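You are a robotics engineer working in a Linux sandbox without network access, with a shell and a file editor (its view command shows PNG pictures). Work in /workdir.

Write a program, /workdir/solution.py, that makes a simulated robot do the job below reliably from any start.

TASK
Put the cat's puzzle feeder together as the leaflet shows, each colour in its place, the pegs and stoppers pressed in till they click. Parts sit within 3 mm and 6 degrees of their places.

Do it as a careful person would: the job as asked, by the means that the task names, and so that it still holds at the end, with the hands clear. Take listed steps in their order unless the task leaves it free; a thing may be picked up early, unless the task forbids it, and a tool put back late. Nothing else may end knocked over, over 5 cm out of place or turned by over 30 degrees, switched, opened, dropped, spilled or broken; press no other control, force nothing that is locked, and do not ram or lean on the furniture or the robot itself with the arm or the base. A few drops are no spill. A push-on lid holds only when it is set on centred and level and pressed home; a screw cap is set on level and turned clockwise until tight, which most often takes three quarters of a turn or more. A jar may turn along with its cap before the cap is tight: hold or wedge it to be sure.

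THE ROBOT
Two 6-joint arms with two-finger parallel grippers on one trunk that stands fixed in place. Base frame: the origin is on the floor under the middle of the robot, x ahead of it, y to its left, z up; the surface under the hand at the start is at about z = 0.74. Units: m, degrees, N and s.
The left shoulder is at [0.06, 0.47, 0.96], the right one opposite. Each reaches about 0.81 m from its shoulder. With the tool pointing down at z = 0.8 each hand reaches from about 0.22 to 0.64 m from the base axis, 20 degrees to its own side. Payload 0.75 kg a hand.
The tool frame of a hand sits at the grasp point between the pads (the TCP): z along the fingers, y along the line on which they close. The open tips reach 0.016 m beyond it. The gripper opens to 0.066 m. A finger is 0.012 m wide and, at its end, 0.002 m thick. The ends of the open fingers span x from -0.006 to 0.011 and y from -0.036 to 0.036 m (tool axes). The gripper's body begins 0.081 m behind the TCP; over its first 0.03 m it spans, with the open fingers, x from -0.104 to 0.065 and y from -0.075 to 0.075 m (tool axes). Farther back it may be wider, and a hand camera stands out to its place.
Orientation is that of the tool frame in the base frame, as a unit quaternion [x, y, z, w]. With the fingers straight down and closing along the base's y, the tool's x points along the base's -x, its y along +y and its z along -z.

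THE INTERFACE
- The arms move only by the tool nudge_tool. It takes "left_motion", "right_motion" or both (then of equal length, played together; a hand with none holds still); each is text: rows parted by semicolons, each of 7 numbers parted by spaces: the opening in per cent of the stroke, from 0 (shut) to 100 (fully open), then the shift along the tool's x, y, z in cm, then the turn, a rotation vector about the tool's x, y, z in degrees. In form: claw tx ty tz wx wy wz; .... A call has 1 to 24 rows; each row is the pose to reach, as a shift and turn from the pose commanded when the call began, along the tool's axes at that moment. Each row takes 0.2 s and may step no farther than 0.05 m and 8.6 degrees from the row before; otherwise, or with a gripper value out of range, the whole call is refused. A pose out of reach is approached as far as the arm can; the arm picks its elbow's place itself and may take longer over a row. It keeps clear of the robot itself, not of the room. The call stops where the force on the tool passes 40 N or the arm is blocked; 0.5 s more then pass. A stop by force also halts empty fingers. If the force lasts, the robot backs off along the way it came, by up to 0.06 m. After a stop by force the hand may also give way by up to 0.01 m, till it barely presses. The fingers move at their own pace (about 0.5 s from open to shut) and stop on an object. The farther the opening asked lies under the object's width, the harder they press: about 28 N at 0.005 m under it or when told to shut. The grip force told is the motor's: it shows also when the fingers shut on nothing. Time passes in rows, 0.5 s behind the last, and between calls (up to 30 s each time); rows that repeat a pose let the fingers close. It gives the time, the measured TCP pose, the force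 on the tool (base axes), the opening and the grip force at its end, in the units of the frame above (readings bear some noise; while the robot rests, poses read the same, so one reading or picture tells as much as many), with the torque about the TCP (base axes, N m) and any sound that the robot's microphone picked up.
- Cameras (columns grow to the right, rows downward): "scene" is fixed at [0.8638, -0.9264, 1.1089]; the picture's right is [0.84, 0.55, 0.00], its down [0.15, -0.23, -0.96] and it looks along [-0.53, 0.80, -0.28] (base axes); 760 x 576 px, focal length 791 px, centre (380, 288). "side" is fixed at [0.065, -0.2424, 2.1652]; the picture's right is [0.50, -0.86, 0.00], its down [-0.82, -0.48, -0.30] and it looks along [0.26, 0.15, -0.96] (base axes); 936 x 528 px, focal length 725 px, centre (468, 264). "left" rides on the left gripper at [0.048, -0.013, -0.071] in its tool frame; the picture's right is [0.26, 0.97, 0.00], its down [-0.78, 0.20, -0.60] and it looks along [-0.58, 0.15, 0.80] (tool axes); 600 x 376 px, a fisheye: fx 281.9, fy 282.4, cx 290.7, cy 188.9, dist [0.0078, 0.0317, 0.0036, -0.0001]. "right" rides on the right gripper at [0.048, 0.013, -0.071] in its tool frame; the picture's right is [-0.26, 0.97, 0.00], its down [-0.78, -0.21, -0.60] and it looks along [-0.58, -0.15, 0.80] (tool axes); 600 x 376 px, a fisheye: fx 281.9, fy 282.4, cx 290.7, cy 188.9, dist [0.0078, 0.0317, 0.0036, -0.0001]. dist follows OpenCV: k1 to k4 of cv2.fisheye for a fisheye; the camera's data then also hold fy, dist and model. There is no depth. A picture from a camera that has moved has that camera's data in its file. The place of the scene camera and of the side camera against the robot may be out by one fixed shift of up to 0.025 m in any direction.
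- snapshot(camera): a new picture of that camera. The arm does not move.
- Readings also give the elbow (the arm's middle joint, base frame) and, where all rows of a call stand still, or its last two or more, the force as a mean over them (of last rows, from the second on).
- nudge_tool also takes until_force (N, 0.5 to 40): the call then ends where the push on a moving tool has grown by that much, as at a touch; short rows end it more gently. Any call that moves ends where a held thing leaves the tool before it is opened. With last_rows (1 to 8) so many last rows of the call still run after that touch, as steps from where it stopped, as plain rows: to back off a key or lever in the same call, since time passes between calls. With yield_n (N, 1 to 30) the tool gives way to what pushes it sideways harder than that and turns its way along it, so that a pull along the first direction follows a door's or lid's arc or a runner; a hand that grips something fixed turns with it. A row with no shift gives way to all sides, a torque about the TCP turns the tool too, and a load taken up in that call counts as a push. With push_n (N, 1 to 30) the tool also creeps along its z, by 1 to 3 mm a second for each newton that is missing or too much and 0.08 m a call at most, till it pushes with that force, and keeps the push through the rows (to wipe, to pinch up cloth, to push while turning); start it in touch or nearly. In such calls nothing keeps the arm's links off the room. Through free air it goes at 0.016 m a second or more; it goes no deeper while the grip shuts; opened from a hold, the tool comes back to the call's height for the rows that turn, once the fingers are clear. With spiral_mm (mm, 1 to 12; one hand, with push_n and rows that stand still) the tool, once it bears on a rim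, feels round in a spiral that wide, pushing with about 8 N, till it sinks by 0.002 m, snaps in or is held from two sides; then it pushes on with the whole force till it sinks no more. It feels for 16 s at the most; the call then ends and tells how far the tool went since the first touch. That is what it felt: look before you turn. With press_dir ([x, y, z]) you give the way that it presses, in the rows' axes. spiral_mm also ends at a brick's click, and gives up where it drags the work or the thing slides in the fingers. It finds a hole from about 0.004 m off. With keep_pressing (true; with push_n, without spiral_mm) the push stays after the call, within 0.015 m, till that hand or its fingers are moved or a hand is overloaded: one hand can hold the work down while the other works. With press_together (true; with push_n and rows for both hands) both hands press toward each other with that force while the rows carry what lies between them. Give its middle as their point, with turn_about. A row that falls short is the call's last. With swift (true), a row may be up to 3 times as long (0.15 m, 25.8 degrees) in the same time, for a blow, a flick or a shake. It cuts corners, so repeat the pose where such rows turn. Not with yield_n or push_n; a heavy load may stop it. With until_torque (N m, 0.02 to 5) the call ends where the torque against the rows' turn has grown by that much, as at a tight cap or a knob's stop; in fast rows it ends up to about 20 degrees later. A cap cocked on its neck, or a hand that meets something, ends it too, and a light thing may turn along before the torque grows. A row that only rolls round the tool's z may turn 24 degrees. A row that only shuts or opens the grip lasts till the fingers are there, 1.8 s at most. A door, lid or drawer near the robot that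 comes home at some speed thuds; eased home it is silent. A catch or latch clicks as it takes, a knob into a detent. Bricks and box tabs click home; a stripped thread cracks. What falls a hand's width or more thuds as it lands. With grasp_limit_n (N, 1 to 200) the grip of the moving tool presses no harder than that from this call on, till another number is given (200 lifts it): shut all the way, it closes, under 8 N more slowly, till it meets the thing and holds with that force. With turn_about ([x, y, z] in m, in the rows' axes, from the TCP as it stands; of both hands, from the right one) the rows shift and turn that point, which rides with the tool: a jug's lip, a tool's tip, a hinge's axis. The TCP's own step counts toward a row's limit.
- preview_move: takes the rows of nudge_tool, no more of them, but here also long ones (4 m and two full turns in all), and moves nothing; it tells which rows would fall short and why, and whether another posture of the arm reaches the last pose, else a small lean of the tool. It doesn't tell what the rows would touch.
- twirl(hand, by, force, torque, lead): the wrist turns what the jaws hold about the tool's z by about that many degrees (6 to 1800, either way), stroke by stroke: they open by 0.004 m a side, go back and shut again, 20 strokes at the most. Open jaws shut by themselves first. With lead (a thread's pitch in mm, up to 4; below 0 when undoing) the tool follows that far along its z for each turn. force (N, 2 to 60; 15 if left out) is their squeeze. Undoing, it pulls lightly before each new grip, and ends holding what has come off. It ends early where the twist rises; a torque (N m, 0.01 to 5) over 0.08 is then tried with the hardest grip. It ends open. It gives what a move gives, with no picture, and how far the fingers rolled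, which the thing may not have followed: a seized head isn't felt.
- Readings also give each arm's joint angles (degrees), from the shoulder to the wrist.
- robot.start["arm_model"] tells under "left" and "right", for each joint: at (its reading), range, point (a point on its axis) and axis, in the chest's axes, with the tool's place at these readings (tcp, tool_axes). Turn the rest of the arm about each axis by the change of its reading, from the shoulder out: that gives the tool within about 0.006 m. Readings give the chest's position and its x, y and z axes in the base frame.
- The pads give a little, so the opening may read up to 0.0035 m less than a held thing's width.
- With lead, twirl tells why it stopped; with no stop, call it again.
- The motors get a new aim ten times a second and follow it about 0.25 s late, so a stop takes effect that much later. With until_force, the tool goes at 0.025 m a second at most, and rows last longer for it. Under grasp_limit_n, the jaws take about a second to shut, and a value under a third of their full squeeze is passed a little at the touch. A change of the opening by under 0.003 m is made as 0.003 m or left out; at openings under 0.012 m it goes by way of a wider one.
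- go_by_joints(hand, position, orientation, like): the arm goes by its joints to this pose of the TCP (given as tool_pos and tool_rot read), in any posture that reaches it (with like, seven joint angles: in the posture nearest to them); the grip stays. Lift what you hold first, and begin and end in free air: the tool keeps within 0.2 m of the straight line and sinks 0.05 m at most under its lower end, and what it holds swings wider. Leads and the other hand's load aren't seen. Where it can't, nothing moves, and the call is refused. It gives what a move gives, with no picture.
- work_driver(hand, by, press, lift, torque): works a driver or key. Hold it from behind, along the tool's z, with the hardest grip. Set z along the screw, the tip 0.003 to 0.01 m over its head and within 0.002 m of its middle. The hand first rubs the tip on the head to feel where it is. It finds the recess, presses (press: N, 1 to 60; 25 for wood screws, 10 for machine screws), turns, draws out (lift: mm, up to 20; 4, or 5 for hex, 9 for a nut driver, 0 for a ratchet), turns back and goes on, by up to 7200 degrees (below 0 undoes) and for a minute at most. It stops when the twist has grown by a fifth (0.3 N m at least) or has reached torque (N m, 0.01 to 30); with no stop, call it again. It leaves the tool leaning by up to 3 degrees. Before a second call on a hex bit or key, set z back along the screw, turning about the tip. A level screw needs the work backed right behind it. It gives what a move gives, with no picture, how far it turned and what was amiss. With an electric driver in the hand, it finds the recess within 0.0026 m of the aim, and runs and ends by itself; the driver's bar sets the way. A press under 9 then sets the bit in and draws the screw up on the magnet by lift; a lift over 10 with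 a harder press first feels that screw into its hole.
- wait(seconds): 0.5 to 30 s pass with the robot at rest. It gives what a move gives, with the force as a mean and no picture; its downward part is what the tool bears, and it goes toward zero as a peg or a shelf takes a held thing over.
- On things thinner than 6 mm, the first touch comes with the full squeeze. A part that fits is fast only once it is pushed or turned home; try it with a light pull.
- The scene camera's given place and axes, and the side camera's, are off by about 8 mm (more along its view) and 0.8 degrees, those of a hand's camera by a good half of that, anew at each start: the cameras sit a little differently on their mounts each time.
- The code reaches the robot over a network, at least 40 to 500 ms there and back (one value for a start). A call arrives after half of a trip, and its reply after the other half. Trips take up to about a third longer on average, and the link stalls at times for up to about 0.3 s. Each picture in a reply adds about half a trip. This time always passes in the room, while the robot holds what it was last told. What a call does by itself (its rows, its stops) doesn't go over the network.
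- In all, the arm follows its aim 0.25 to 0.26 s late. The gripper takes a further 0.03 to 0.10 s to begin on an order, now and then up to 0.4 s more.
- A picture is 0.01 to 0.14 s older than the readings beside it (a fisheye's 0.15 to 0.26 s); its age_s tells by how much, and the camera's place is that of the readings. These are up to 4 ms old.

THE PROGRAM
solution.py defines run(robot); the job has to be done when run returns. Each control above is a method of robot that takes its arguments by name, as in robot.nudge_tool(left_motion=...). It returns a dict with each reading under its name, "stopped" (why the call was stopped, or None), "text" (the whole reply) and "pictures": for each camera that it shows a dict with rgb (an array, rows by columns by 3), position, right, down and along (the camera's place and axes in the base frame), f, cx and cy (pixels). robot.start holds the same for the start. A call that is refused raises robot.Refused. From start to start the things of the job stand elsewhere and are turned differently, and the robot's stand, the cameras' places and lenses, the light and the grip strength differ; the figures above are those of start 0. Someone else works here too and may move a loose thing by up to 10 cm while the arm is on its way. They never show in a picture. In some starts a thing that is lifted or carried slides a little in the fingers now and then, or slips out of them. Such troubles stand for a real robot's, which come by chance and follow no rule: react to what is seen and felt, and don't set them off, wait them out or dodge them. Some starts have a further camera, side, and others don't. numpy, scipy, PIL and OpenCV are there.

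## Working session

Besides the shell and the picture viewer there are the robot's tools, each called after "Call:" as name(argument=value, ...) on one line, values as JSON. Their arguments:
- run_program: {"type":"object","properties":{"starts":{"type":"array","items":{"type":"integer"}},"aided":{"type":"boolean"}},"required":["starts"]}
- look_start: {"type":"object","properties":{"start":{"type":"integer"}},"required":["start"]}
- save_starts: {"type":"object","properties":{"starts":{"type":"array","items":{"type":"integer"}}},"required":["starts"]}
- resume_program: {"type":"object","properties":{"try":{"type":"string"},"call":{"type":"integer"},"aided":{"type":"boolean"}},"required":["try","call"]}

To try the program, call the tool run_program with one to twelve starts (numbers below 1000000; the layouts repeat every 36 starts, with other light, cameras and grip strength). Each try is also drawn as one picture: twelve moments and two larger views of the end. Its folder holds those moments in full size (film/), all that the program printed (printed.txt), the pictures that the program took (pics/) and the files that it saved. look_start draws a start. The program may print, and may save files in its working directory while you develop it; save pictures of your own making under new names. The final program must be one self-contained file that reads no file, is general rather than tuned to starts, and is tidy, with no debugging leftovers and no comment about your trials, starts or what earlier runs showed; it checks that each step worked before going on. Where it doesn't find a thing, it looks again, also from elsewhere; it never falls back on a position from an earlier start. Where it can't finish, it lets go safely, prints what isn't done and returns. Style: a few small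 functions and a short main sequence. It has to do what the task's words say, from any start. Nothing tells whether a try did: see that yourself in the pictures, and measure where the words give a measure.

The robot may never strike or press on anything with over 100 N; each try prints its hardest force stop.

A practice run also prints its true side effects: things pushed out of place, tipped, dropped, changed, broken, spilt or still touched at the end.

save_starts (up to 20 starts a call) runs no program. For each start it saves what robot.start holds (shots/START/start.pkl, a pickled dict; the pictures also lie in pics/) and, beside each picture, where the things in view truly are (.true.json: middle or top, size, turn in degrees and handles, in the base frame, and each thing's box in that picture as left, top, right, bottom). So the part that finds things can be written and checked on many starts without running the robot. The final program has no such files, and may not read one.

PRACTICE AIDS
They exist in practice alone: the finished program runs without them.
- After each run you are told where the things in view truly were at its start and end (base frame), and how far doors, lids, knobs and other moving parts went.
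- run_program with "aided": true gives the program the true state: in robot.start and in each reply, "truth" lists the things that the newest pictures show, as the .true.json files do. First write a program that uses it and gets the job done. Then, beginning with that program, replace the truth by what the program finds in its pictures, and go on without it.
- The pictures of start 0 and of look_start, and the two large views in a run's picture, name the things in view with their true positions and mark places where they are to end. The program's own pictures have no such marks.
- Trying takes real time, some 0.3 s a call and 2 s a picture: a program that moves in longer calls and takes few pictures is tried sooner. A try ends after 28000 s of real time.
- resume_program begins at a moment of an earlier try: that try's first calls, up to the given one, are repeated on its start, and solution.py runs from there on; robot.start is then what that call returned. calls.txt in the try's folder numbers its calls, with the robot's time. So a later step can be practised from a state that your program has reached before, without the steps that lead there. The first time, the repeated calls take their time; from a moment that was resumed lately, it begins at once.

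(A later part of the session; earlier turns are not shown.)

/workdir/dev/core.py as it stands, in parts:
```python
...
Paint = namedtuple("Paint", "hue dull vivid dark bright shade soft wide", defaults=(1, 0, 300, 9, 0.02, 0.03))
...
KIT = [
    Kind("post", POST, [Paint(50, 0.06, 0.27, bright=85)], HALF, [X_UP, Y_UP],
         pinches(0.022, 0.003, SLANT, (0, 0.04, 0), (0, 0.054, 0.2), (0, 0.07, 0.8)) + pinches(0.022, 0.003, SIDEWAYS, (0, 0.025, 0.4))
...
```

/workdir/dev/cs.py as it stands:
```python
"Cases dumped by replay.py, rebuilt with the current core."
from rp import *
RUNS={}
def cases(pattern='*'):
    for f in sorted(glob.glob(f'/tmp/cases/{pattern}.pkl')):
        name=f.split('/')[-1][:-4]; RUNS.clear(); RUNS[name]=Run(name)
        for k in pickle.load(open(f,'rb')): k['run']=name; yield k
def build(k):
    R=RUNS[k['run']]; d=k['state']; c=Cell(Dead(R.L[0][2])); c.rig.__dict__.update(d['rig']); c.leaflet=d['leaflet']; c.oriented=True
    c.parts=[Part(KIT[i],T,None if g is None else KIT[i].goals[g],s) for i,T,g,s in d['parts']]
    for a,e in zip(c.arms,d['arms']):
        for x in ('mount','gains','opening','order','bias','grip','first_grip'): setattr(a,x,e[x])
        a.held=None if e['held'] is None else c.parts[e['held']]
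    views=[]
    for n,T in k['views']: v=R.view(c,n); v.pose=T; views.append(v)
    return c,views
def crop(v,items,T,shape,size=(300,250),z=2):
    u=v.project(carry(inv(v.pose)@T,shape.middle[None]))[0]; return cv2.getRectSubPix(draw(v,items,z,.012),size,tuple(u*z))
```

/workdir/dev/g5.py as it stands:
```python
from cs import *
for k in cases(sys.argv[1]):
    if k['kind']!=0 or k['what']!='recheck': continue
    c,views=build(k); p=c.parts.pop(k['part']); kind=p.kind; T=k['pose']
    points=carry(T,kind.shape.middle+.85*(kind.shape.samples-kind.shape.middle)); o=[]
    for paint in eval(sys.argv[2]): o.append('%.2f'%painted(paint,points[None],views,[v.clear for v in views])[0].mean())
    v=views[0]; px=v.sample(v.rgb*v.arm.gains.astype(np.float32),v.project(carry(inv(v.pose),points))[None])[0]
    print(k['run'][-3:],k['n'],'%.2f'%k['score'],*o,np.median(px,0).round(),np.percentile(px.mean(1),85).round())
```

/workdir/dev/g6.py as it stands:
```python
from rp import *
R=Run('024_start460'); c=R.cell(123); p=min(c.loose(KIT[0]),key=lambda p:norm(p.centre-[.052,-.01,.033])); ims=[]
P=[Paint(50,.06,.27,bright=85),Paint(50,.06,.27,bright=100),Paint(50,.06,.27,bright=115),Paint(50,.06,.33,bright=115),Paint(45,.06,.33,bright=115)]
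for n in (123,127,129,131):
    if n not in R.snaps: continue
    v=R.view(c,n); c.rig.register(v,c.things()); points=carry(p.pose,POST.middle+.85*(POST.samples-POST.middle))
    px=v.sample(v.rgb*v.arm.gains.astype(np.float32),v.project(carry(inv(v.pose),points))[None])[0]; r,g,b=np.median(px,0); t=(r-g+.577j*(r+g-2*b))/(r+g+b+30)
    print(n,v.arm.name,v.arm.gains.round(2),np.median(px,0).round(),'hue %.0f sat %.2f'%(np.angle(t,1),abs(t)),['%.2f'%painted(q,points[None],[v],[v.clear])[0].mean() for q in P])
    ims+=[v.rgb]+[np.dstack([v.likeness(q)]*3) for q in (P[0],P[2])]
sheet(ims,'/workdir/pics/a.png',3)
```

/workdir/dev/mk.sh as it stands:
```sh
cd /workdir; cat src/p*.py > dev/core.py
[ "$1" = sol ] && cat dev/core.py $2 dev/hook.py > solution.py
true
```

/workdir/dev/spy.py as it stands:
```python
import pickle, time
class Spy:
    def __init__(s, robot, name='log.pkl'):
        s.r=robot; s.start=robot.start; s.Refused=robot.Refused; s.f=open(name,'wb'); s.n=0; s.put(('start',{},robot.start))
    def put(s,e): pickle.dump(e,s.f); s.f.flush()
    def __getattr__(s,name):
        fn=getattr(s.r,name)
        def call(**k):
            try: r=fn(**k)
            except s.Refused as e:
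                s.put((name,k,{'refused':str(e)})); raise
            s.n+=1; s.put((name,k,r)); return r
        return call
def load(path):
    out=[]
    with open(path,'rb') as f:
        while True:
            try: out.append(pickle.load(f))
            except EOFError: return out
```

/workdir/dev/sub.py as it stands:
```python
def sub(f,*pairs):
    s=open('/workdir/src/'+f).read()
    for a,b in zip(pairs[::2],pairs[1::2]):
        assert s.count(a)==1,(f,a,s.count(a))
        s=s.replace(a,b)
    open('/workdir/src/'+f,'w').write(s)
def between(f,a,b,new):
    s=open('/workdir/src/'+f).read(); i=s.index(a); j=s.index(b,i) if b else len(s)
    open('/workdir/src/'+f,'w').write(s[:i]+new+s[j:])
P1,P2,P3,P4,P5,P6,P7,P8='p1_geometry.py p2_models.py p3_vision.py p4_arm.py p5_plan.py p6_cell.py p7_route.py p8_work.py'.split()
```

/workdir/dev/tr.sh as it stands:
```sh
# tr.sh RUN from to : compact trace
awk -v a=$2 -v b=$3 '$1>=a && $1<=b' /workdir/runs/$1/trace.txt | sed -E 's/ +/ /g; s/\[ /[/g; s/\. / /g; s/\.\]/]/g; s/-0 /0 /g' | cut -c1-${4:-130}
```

View /workdir/pics/a.png

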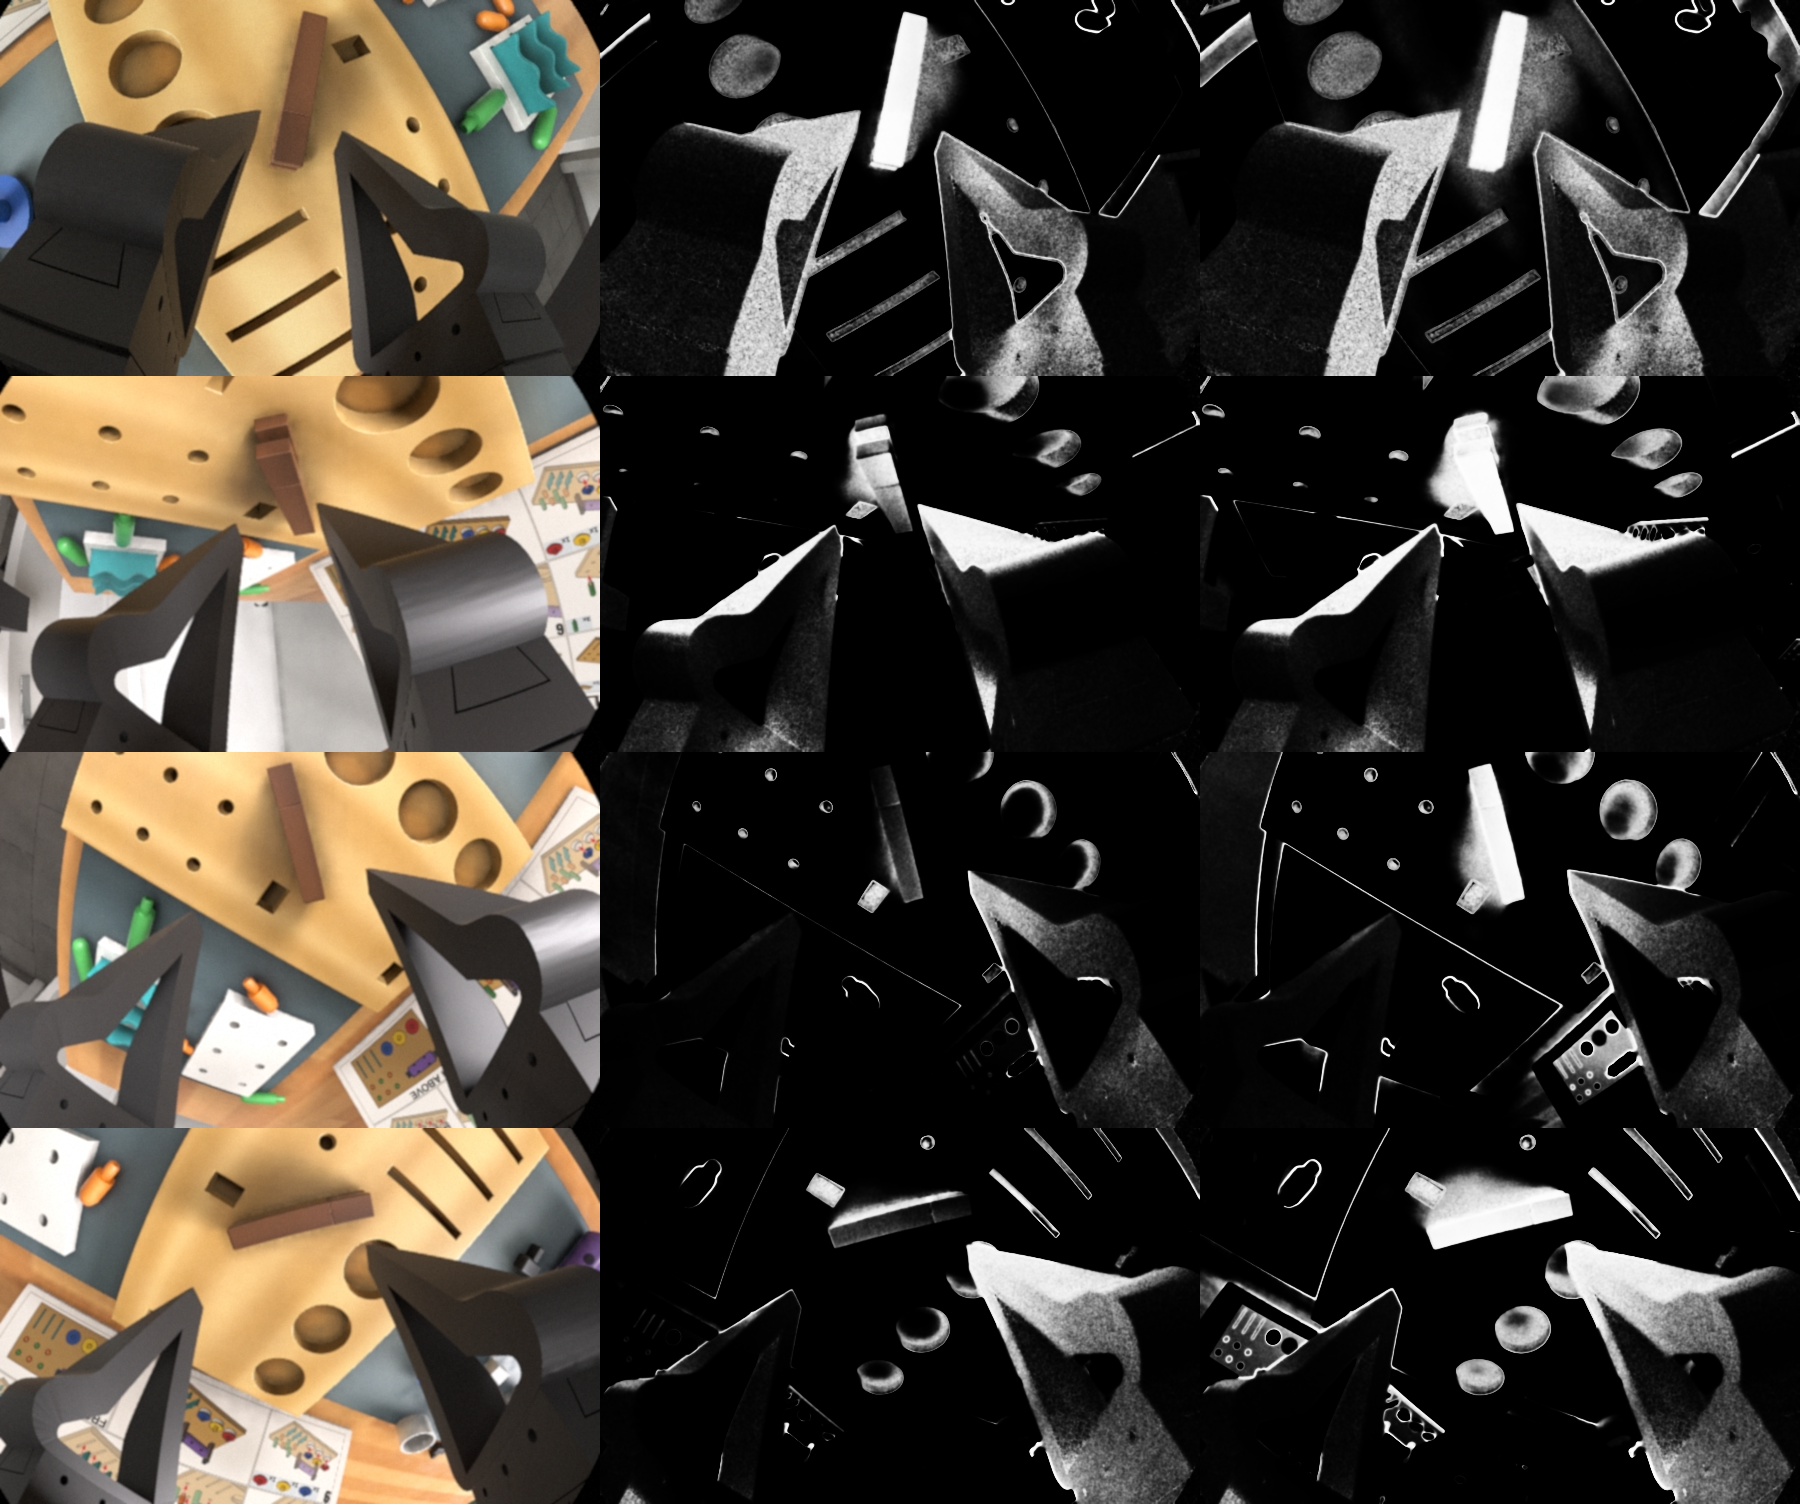

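```bash
cd /workdir/dev; export OMP_NUM_THREADS=1 OPENBLAS_NUM_THREADS=1; sed -i 's/^P=.*/P=[Paint(50,.06,.27,bright=85),Paint(47,.1,.27,bright=120,wide=.012),Paint(47,.1,.27,bright=120,shade=1,wide=.012),Paint(46,.1,.27,bright=125,wide=.005)]/; s/(P\[0\],P\[2\])/(P[1],P[3])/' g6.py; python g6.py;  python g5.py '02[234]*' '[Paint(50,.06,.27,bright=85),Paint(47,.1,.27,bright=120,wide=.012),Paint(46,.1,.27,bright=125,wide=.005)]' | awk '$4<0.4'; cat /tmp/rp_434.txt
```

```text
123 left [0.8 0.8 0.8] [83. 57. 40.] hue 52 sat 0.21 ['0.83', '0.76', '0.75', '0.59']
127 right [1. 1. 1.] [116.  78.  60.] hue 48 sat 0.20 ['0.40', '0.77', '0.70', '0.74']
129 right [1. 1. 1.] [124.  84.  67.] hue 48 sat 0.19 ['0.18', '0.79', '0.79', '0.77']
131 right [1. 1. 1.] [120.  84.  65.] hue 49 sat 0.18 ['0.33', '0.67', '0.67', '0.60']
395 53 0.64 0.27 0.69 0.69 [130.  89.  70.] 110.0
395 291 0.18 0.28 0.29 0.30 [176. 126.  96.] 230.0
395 313 0.23 0.25 0.33 0.35 [99. 81. 79.] 125.0
395 432 0.66 0.38 0.70 0.69 [115.  77.  58.] 99.0
395 527 0.33 0.33 0.50 0.44 [102.  67.  46.] 121.0
395 1291 0.40 0.38 0.41 0.40 [99. 70. 58.] 225.0
395 1296 0.23 0.14 0.22 0.21 [157. 143. 143.] 246.0
395 1298 0.31 0.13 0.16 0.16 [185. 183. 187.] 220.0
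395 1303 0.28 0.19 0.39 0.38 [127.  92.  75.] 246.0
395 1315 0.41 0.36 0.01 0.00 [57. 53. 44.] 54.0
395 1321 0.64 0.36 0.78 0.78 [117.  81.  62.] 101.0
395 1336 0.10 0.02 0.01 0.00 [191. 150.  92.] 152.0
395 1342 0.51 0.09 0.06 0.06 [239. 239. 250.] 246.0
397 72 0.67 0.32 0.41 0.40 [119.  89.  73.] 144.0
411 43 0.63 0.26 0.24 0.25 [116. 104.  97.] 129.0
411 80 0.62 0.29 0.37 0.22 [124.  91.  61.] 114.0
411 105 0.58 0.16 0.69 0.69 [129.  84.  64.] 101.0
411 127 0.44 0.28 0.26 0.26 [219. 211. 225.] 225.0
416 49 0.67 0.27 0.53 0.48 [114.  88.  78.] 106.0
418 52 0.64 0.17 0.42 0.42 [153. 109.  83.] 134.0
418 100 0.61 0.38 0.61 0.55 [118.  83.  61.] 112.0
418 123 0.53 0.32 0.32 0.22 [75. 50. 28.] 109.0
424 39 0.58 0.22 0.59 0.56 [131. 105.  84.] 116.0
424 171 0.29 0.09 0.60 0.54 [139. 100.  78.] 111.0
424 176 0.52 0.20 0.79 0.77 [141.  96.  73.] 112.0
424 235 0.36 0.11 0.62 0.57 [136. 100.  81.] 111.0
433 73 0.50 0.10 0.65 0.66 [142. 101.  75.] 116.0
433 77 0.56 0.35 0.34 0.34 [112.  98.  97.] 143.0
447 47 0.62 0.24 0.47 0.48 [122.  93.  83.] 124.0
447 106 0.69 0.35 0.62 0.65 [122.  86.  73.] 122.0
```

View /workdir/pics/a.png

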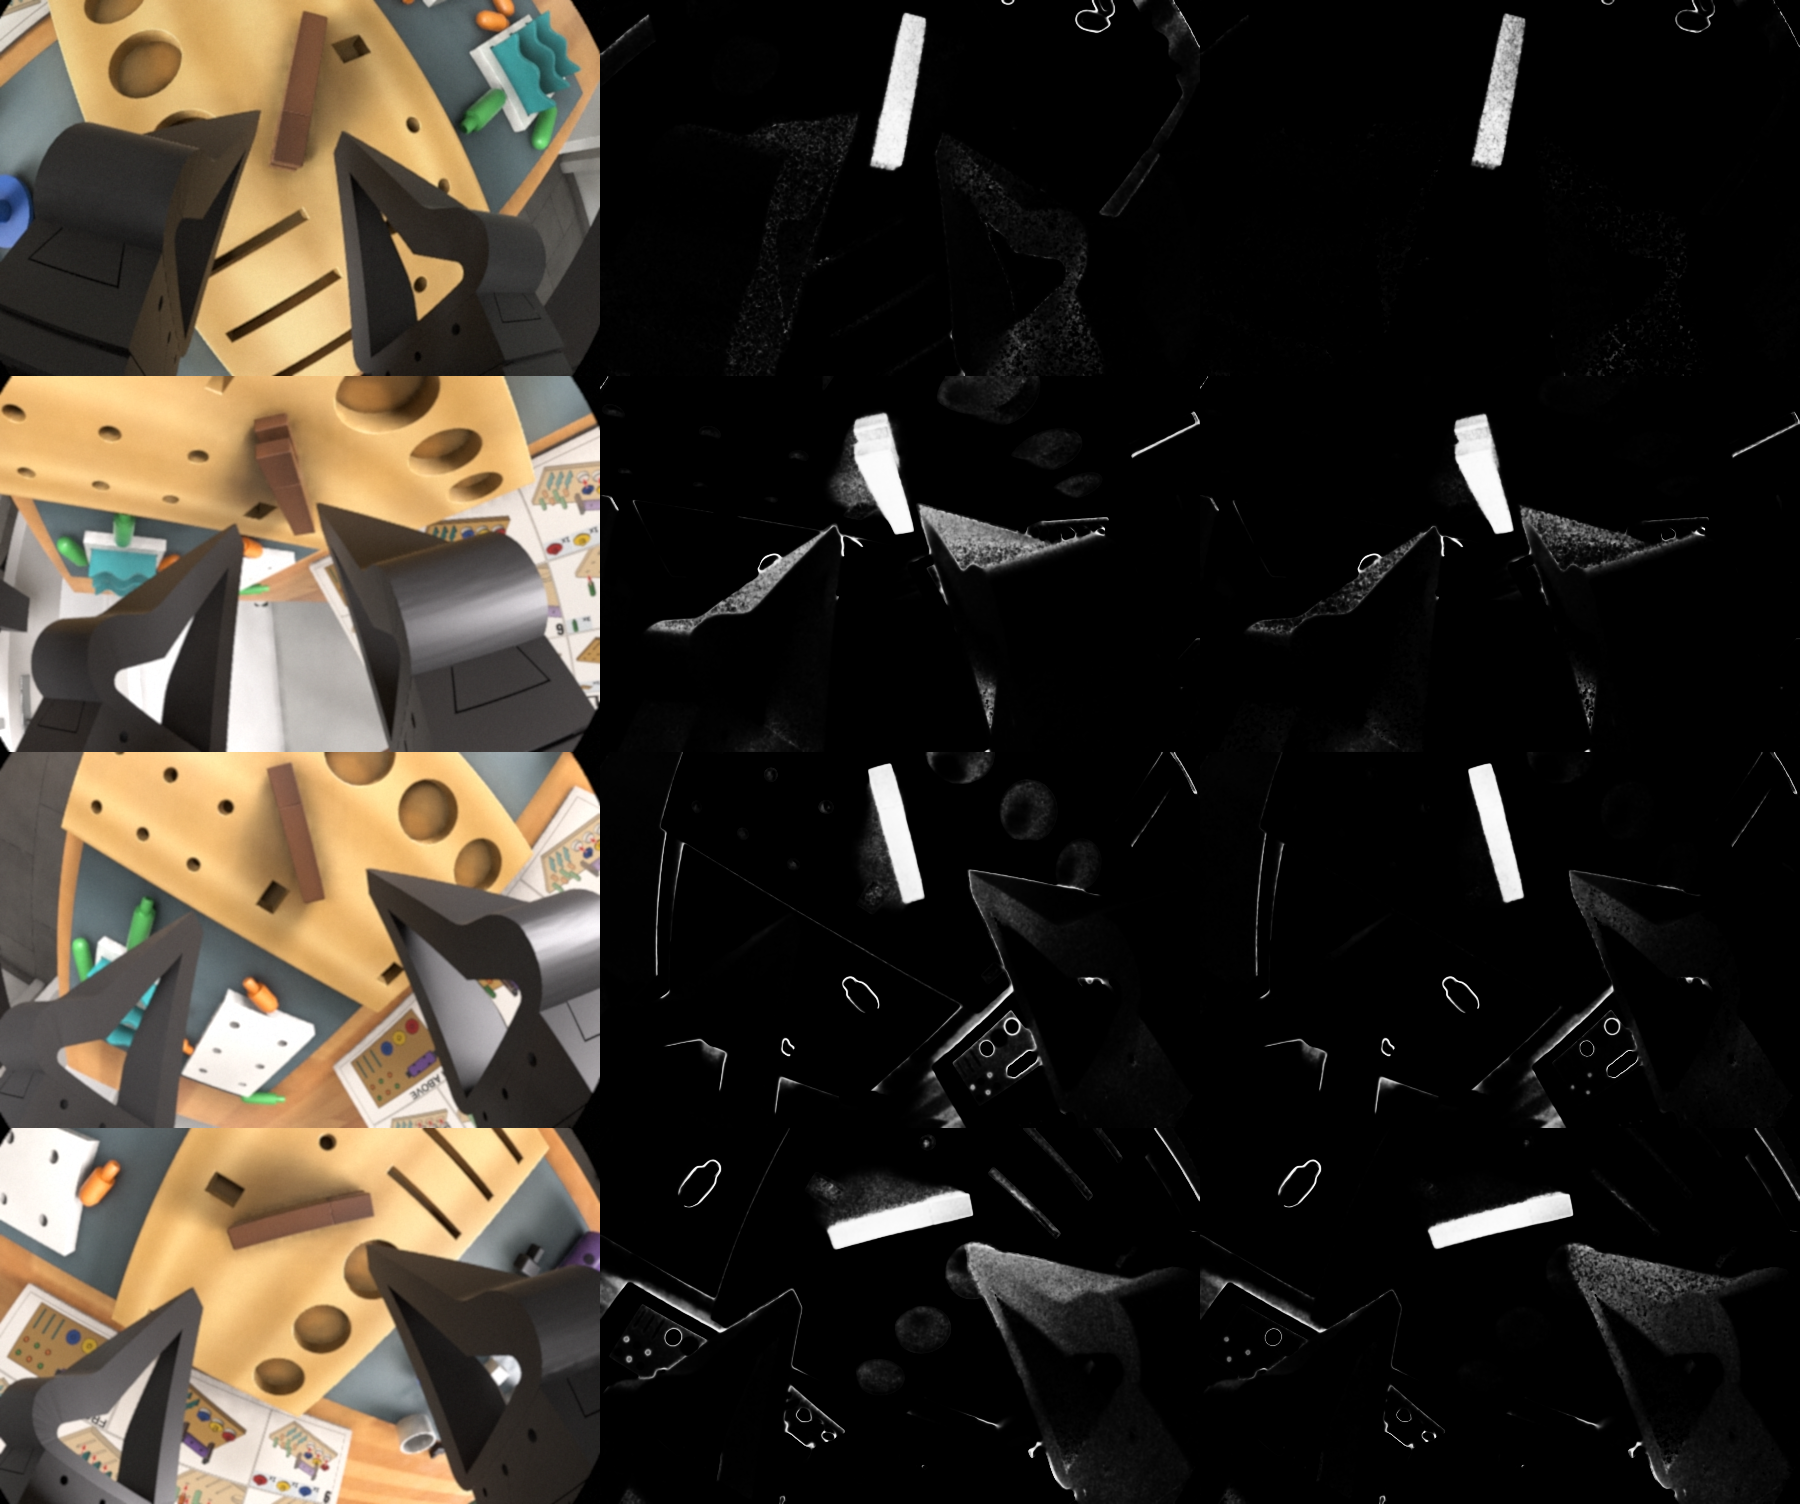

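```bash
cd /workdir/dev; cat > e.py <<'E'
from sub import *
sub(P5,"[Paint(50, 0.06, 0.27, bright=85)]","[Paint(50, 0.06, 0.27, bright=85), Paint(47, 0.1, 0.27, bright=120, wide=0.01)]")
E
python e.py; sh mk.sh; sh tr.sh 024_start434 706 790 200; echo; sh tr.sh 024_start434 120 225 130 | grep -v ' at '; echo;  sh tr.sh 024_start460 690 1100 140 | grep -v ' at \[' | head -90
```

```text
 706 DONE short peg 34
 706 ===== short peg [133 24 22]
 706 plan short peg [393.6 22 9.9] up [1 0 -0] right w18 o34 lean 48 c0.0 doubt 0.0 (False,)
 709 recheck 0.76 [0.7 1.1]
 714 TEXT stopped in row 1 (right hand): the force on the tool passed its limit at 46 N (the readings are from after the stop); the commanded pose is now the measured one
 716 TROUBLE stopped in row 1 (right hand): the force on the tool passed its limit at 46 N (the readings are from after the stop); the commanded pose is now the measured one
 716 recover
 716 let_go w24.7
 718 plan short peg [393.9 21.4 9.6] up [1 0 0] right w18 o34 lean 47 c0.0 doubt 0.4 (False,)
 720 recheck 0.77 [2.4 2.3]
 725 TEXT stopped in row 1 (right hand): the force on the tool passed its limit at 46 N (the readings are from after the stop); the commanded pose is now the measured one
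 727 TROUBLE stopped in row 1 (right hand): the force on the tool passed its limit at 46 N (the readings are from after the stop); the commanded pose is now the measured one
 727 recover
 727 let_go w29.8
 729 plan short peg [396 22.4 9.1] up [1 0 -0] right w10 o18 lean -16 c0.8 doubt 0.8 (False,)
 732 recheck 0.68 [5.4 7 ]
 737 closed w8.5 miss [0.7 -0.6 -0.4 0 0.3 -0.3]
 739 grip 20/35 w8.5 [0.3 0 0.2 0 0.1 -0.1] slid -0.02 reg 285/327
 739 place spot [481.5 20 -3 ] cost 0.3 rest 4.0 lean -2 q [-17 31 108 1 44 75]
 741 grip 18/32 w8.5 [-3 0 6.7 0 -3.6 0.1] slid 0.21 reg 41/41
 743 at [-0.6 -0.3 8.5] [-0.1 -0.2 -0.1] F [-7 3 3]
 745 at [-1.1 0.4 -0.9] [0 0.1 0.2] F [-6 3 3]
 747 at [-1.6 0.5 -0.9] [0.1 0.2 0.1] F [0 0 -1]
 747 let_go w8.7
 750 recheck 0.80 [4.8 1.2]
 750 plan short peg [485.4 19.1 -2.2] up [1 -0.3 0 ] right w18 o34 lean 39 c0.0 doubt 0.8 (False,)
 753 recheck 0.58 [2.1 1.2]
 758 closed w16.5 miss [1.2 -0.6 -0.1 0.3 0.1 0.1]
 760 grip 29/55 w16.5 [0.3 0 -0.2 0 -0.9 0.1] slid 0.11 reg 125/138
 760 place GOAL [133.8 23.3 22 ] cost 1.3 rest 0.0 lean -51 q [9 35 112 74 54 44]
 763 grip 48/56 w16.5 [-0.1 0 -0.2 0 -0.3 0.1] slid 0.02 reg 309/312
 765 at [0.4 0.6 9 ] [-0.1 0 -0.2] F [-1 -2 4]
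 766 grip 51/56 w16.5 [0 0 0 0 0 -0] slid 0.03 reg 301/310
 768 at [0.4 -0.5 2.8] [0.1 0 0.3] F [-6 -2 4]
 770 at [0 1 -4.5] [0.3 0.1 0.3] F [-8 -3 8]
 772 at [0.2 0.3 -7.3] [0.1 0 0.1] F [3 2 5]
 774 at [0.3 0.4 -10.5] [0.4 -0.3 0.1] F [0 0 11]
 775 TEXT heard: snap
 776 at [0.5 0.5 -15 ] [0.3 -0.3 0 ] F [0 2 14]
 778 at [0.4 0.5 -15 ] [0.3 -0.3 0 ] F [1 0 0]
 778 let_go w16.5
 780 DONE short peg 74
 780 ===== fence [56 -52 8]
 780 plan fence [335.3 -84.8 21.4] up [0 0 1] right w6 o22 lean -10 c0.0 doubt 0.0 (False,)
 782 recheck 0.82 [1.3 0.2]
 787 closed w4.8 miss [-0.9 0.2 -0.6 -0.2 -0.2 -0.2]
 789 grip 77/104 w4.8 [-0.2 0.4 0.2 0.2 0.1 0.3] slid -0.07 reg 169/178
 789 place GOAL [56.4 -52.7 8 ] cost 0.3 rest 0.0 lean -10 q [41 35 92 9 61 37]

 124 let_go w12.8
 127 recheck 0.68 [0.8 1.2]
 127 DONE post 50
 127 INSPECT post
 131 slant left 39 deg heading 19
 134 slant right 39 deg heading 176
 134 recheck 0.72 [0.3 0.3]
 134 recheck 0.68 [0.6 0.2]
 134 ===== drum [-75 60 72]
 134 plan drum [-311.2 99.4 25.9] up [1 0 -0] left w38 o54 lean 32 c0.0 doubt 0.0 (False,)
 137 recheck 0.85 [0.7 2.2]
 142 closed w36.7 miss [0.7 0.3 0.8 0.3 0.1 0.1]
 144 grip 136/161 w36.7 [-0.6 -0.1 1.1 -0.1 -0.1 0.1] slid 0.05 reg 65/76
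 144 place GOAL [-74.6 59.5 72 ] cost 1.1 rest 0.0 lean 30 q [45 57 46 21 56 -57]
 146 grip 131/163 w36.7 [0.1 0.1 0.2 0.1 0 0.2] slid 0.10 reg 111/114
 149 grip 142/162 w36.7 [0 0 0 0 0 0] slid -0.01 reg 99/112
 157 let_go w36.7
 160 recheck 0.82 [1.5 0.3]
 160 DONE drum 26
 160 INSPECT drum
 162 slant left 39 deg heading 18
 165 slant right 39 deg heading 176
 165 recheck 0.73 [2.6 0.3]
 168 slant left 39 deg heading 19
 171 slant right 39 deg heading 176
 171 recheck 0.82 [2.8 0.7]
 171 ===== drum [-75 60 72]
 171 plan drum [-72 59.4 72.7] up [1 -0.1 0 ] right w38 o54 lean 21 c0.0 doubt 0.0 (False,)
 173 recheck 0.70 [1.3 0.6]
 178 closed w36.6 miss [-0.8 -1.3 0.9 0.2 0 0 ]
 180 grip 130/178 w36.6 [-0.1 0 -0.3 0.1 -0.1 0.1] slid -0.01 reg 160/173
 180 place GOAL [-74.7 59.2 72 ] cost 0.6 rest 0.0 lean 20 q [41 51 56 18 62 -54]
 182 grip 136/174 w36.4 [0.2 0 0.5 -0.1 0.1 -0.3] slid -0.01 reg 120/121
 185 grip 144/174 w36.4 [0 0 0 0 0.1 0.1] slid -0.01 reg 125/132
 193 let_go w36.4
 196 recheck 0.78 [1.7 0.4]
 196 DONE drum 25
 196 INSPECT drum
 199 slant left 39 deg heading 20
 202 slant right 39 deg heading 176
 202 recheck 0.79 [0.8 0.1]
 202 ===== stopper [-135 60 93]
 202 plan stopper [-367.6 -43.1 6.8] up [1 0 0] left w21 o37 lean 0 c0.0 doubt 0.0 (False,)
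 205 recheck 0.51 [0.4 1.8]
 210 let_go w0.0
 212 TROUBLE the fingers missed the stopper
 212 recover
 216 survey 2 fe83 fe79 fe77 re85 ye87 bl68 ta93 ta91 ta83 sh86 sh81 sh77 we81 we79 we68 st68 st57 missing [] hints 0
 220 recheck 0.52 [11.9 99.1]
 220 plan stopper [-316.9 -120.1 6.8] up [1 0 0] left w21 o37 lean 0 c0.0 doubt 0.4 (False,)
 222 recheck 0.60 [0.7 2.9]

 691 closed w21.0 miss [-0.4 -0.2 0.2 0 -0.1 0.1]
 693 grip 32/73 w21.0 [0.6 0 0.2 -0.1 -0.8 0.2] slid 0.18 reg 167/194
 693 place GOAL [110.8 118.3 93 ] cost 2.8 rest 0.0 lean 49 q [42 35 91 -70 36 101]
 696 grip 35/74 w21.0 [0.1 0 0.1 0 -0.1 0.1] slid 0.12 reg 45/45
 699 grip 38/73 w21.0 [0.1 0 0 0 0 0 ] slid 0.10 reg 65/66
 730 TEXT heard: snap
 733 let_go w20.8
 735 DONE stopper 99
 735 ===== stopper [-15 60 93]
 735 plan stopper [-295.3 162.6 -5.2] up [1 0 0] left w21 o37 lean 15 c0.0 doubt 0.0 (False,)
 738 recheck 0.55 [0.4 2.8]
 743 closed w20.8 miss [0.5 -0.9 1 0.1 0 0.1]
 745 grip 36/65 w20.8 [-1.1 0 0.1 -0.1 0.9 0 ] slid 0.18 reg 83/83
 745 place spot [-110 -31 6.8] cost 0.8 rest 6.1 lean 16 q [54 48 72 -14 52 61]
 747 grip 39/62 w20.8 [-0.1 0 0 0 0 -0.1] slid -0.01 reg 111/126
 753 let_go w20.8
 756 recheck 0.62 [0.5 4 ]
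 756 plan stopper [-110.4 -30.2 6.7] up [1 0.1 0 ] right w21 o37 lean 37 c0.0 doubt 0.0 (False,)
 759 recheck 0.62 [1.4 2.7]
 764 closed w21.0 miss [1.2 1.3 -0.6 -0.1 -0.2 0 ]
 766 grip 21/54 w20.8 [-2.8 0 7.1 0 31.9 0 ] slid 0.35 reg 234/297
 766 place GOAL [101.3 -1.4 93 ] cost 0.2 rest 0.0 lean -23 q [46 23 98 -27 46 -111]
 769 grip 36/40 w20.8 [0.1 0 0.1 0 0 0 ] slid 0.00 reg 326/401
 772 grip 30/40 w20.8 [0 0 0 0 0 0] slid -0.02 reg 289/375
 782 let_go w20.8
 785 recheck 0.30 [2.6 0.4]
 787 slant right 28 deg heading -110
 790 slant right 40 deg heading 71
 790 recheck 0.17 [5.5 5 ]
 790 push_home
 806 plan stopper [103.7 -1.9 92 ] up [0 0 1] right w21 o37 lean 0 c0.0 doubt 0.0 (False,)
 809 recheck 0.22 [3.7 1.7]
 812 slant right 29 deg heading -108
 815 slant right 40 deg heading 70
 815 recheck 0.18 [5.4 5.1]
 815 TROUBLE the stopper isn't where it was
 815 recover
 819 survey 4 fe77 fe69 fe69 re74 ye68 bl82 ta88 ta82 ta78 sh71 sh70 we71 sh68 we68 we68 missing ['stopper'] hints 2
 845 survey 16 fe77 fe69 fe69 re74 ye68 bl82 ta88 ta82 ta78 sh71 sh70 we71 sh68 we68 we68 missing ['stopper'] hints 2
 849 survey 18 fe77 fe69 fe69 re74 ye68 bl82 ta88 ta82 ta78 sh71 sh70 we71 sh68 we68 we68 missing ['stopper'] hints 2
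 873 survey 28 fe77 fe69 fe69 re74 ye68 bl82 ta88 ta82 ta78 sh71 sh70 we71 sh68 we68 we68 missing ['stopper'] hints 2
 877 survey 30 fe77 fe69 fe69 re74 ye68 bl82 ta88 ta82 ta78 sh71 sh70 we71 sh68 we68 we68 missing ['stopper'] hints 1
 882 look [0 0] [0 0] base moved [0 0 0]
 903 survey 41 fe77 fe69 fe69 re74 ye68 bl82 ta88 ta82 ta78 sh71 sh70 we71 sh68 we68 we68 missing ['stopper'] hints 1
 905 survey 41 fe77 fe69 fe69 re74 ye68 bl82 ta88 ta82 ta78 sh71 sh70 we71 sh68 we68 we68 missing ['stopper'] hints 1
 905 plan stopper [-9.5 -87 35.3] up [0 0 -1] left w13 o29 lean 30 c0.5 > right w21 o37 lean 78 c0.0 doubt 0.4 (False,)
 908 recheck 0.75 [5.1 86.5]
 913 recheck 0.52 [8.5 127.1]
 913 TROUBLE the stopper lies otherwise
 913 recover
 913 plan stopper [-5.8 -85.2 32.5] up [-0.1 1 -0.1] right w14 o30 lean 11 c0.0 doubt 0.8 (False,)
 915 recheck 0.52 [2.6 117.7]
 919 recheck 0.35 [6.9 6.2]
 919 TROUBLE the stopper lies otherwise
 919 recover
 919 plan stopper [-5.8 -86.9 34.5] up [0.1 0.4 0.9] right w21 o37 lean 24 c0.0 doubt 1.2 (False,)
 921 recheck 0.45 [1.7 91.5]
 925 recheck 0.54 [3.8 151.9]
 925 TROUBLE the stopper lies otherwise
 925 recover
 925 plan stopper [-9.4 -86.8 33.3] up [0 0.1 -1 ] left w13 o29 lean -5 c0.5 > right w21 o37 lean 80 c0.0 doubt 1.6 (False,)
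 928 recheck 0.53 [1.3 3.2]
 933 closed w11.8 miss [-0.5 0.6 2.3 -0.2 -0.1 -0.1]
 935 grip 22/53 w11.8 [-0.9 0.1 2.4 -0.1 -6.1 0 ] slid 0.31 reg 273/288
 938 grip 29/51 w11.8 [-0.2 0.1 -0.2 -0.1 0.2 0 ] slid 0.09 reg 198/222
 940 look [19 0] [62 0] base moved [0 0 -0]
 940 passed 34/65 [0.6 -2.1 -0.1 -0.1 0 -0.1]
 945 closed w20.8 miss [1.6 -0.2 0 0 0.3 0 ]
 945 let_go w11.8
 949 look [16 0] [70 0] base moved [0 0 -0]
 949 grip 18/30 w20.8 [-0.3 0 -0.1 0 0.1 0 ] slid 0.00 reg 16/70
 949 place GOAL [101.8 -2.2 93 ] cost 1.0 rest 0.0 lean -30 q [49 23 103 -39 41 -98]
 949 ROUTE gap 0.5 at 0/36 ends 0.5 25.0
 951 grip 8/30 w20.8 [0.2 0 6.8 0 9.1 0 ] slid 0.64 reg 316/408
 954 grip 44/46 w20.8 [0 0 0 0 0 0] slid -0.01 reg 313/371
 978 let_go w20.8
 981 recheck 0.56 [4.1 0.6]
 981 push_home
 996 plan stopper [102.7 -6.2 91.7] up [0 0 1] right w21 o37 lean 0 c0.0 doubt 1.6 (False,)
 999 recheck 0.42 [1.8 5.1]
1002 slant right 29 deg heading -110
1005 slant right 40 deg heading 71
1005 recheck 0.49 [2 2.9]
1012 closed w21.0 miss [0.2 -0.7 0.1 0.2 0.2 0.1]
1014 grip 25/60 w21.0 [-0.1 0 0 -0.1 -0.1 0 ] slid 0.14 reg 293/325
1014 place GOAL [101.8 -2.3 93 ] cost 0.8 rest 0.0 lean 0 q [38 33 79 -2 67 46]
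1016 grip 27/60 w21.0 [0 0 0 0 0 -0] slid 0.13 reg 277/330
1019 grip 32/60 w21.0 [0 0 0 0 0 0] slid 0.06 reg 279/314
1030 TEXT heard: snap
1033 let_go w20.8
```

```bash
pkill -f replay.py; cd /workdir; sh dev/mk.sh; cd dev; export OMP_NUM_THREADS=1 OPENBLAS_NUM_THREADS=1; timeout 400 python dry.py 006_start37 | tail -15
```

```text
po po ok dr ok st st ta ta ta sh sh sh fe fe fe ok we we we ok re ye bl ok ok | calls 811 troubles 0 real 78 cpu 78 MB 207
```

```bash
cd /workdir; diff -r dev/src024 src; wc -l src/*
```

```text
diff -r dev/src024/p2_models.py src/p2_models.py
41a42
> STOPPER.flip = shift(0.012 * Z) @ spin(0, np.pi)  # about its cap, which looks alike either way up
diff -r dev/src024/p5_plan.py src/p5_plan.py
65c65
<     Kind("post", POST, [Paint(50, 0.06, 0.27, bright=85)], HALF, [X_UP, Y_UP],
---
>     Kind("post", POST, [Paint(50, 0.06, 0.27, bright=85), Paint(47, 0.1, 0.27, bright=120, wide=0.01)], HALF, [X_UP, Y_UP],
75c75
<          + pinches(0.0136, 0.001, np.r_[SLANT, BELOW], (0, 0.007, 0), turn=ACROSS, risk=3)
---
>          + pinches(0.0136, 0.001, np.r_[SLANT, BELOW], (0, 0.007, 0), turn=ACROSS, risk=8)
diff -r dev/src024/p7_route.py src/p7_route.py
43a44
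>     hulls = np.vstack([MAT.hulls[1:], cell.things(part)])[:, :12]
45c46
<                       outside(np.vstack([MAT.hulls[1:], cell.things(part)])[:, :12], spots).min(0))
---
>                       np.minimum(outside(hulls, spots), outside(hulls, spots + 0.05 * Z)).min(0))
diff -r dev/src024/p8_work.py src/p8_work.py
85c85
<     if kind.shape in (POST, FENCE) and end_for_end(kind.shape, best.pose, part.pose, 10, views, cell.hiding()):
---
>     if kind.turns is HALF and end_for_end(kind.shape, best.pose, part.pose, 10, views, cell.hiding()):
129c129
<     A wary check, or a poor match, also tries whether it has sunk or swung far between them."""
---
>     Returns how well it matches. A poor match of a long part, or a wary check of any but the smallest, also tries far slides."""
142c142
<     if near < (0.7 if wary else 0.5):
---
>     if near < (0.7 if wary else 0.5) and kind.shape.radius > (0.02 if wary else 0.035):
148,151c148,152
<         arm.grip = arm.first_grip = slid
<     if kind.shape is POST and end_for_end(POST, tool @ arm.grip, before, 6, [bare], lambda _: fingers):
<         arm.grip = arm.first_grip = arm.grip @ POST.flip
<         raise Trouble("the post is the other way round")
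---
>         near, arm.grip, arm.first_grip = share, slid, slid
>     if kind.shape in (POST, STOPPER) and end_for_end(kind.shape, tool @ arm.grip, before, 6, [bare], lambda _: fingers):
>         arm.grip = arm.first_grip = arm.grip @ kind.shape.flip
>         raise Trouble(f"the {kind.name} is the other way round")
>     return near
194c195
<     arm.held, cell.views = part, []
---
>     arm.held, part.least, cell.views = part, min(part.least, FAINT + 0.05), []
286c287,288
<         check_hold(self.cell, arm)
---
>         if check_hold(self.cell, arm) < 0.12 and self.stop.goal is not None:
>             raise Trouble(f"the {kind.name} lies askew in the fingers")
  181 src/p1_geometry.py
  104 src/p2_models.py
  217 src/p3_vision.py
  236 src/p4_arm.py
  183 src/p5_plan.py
  283 src/p6_cell.py
  165 src/p7_route.py
  468 src/p8_work.py
 1837 total
```

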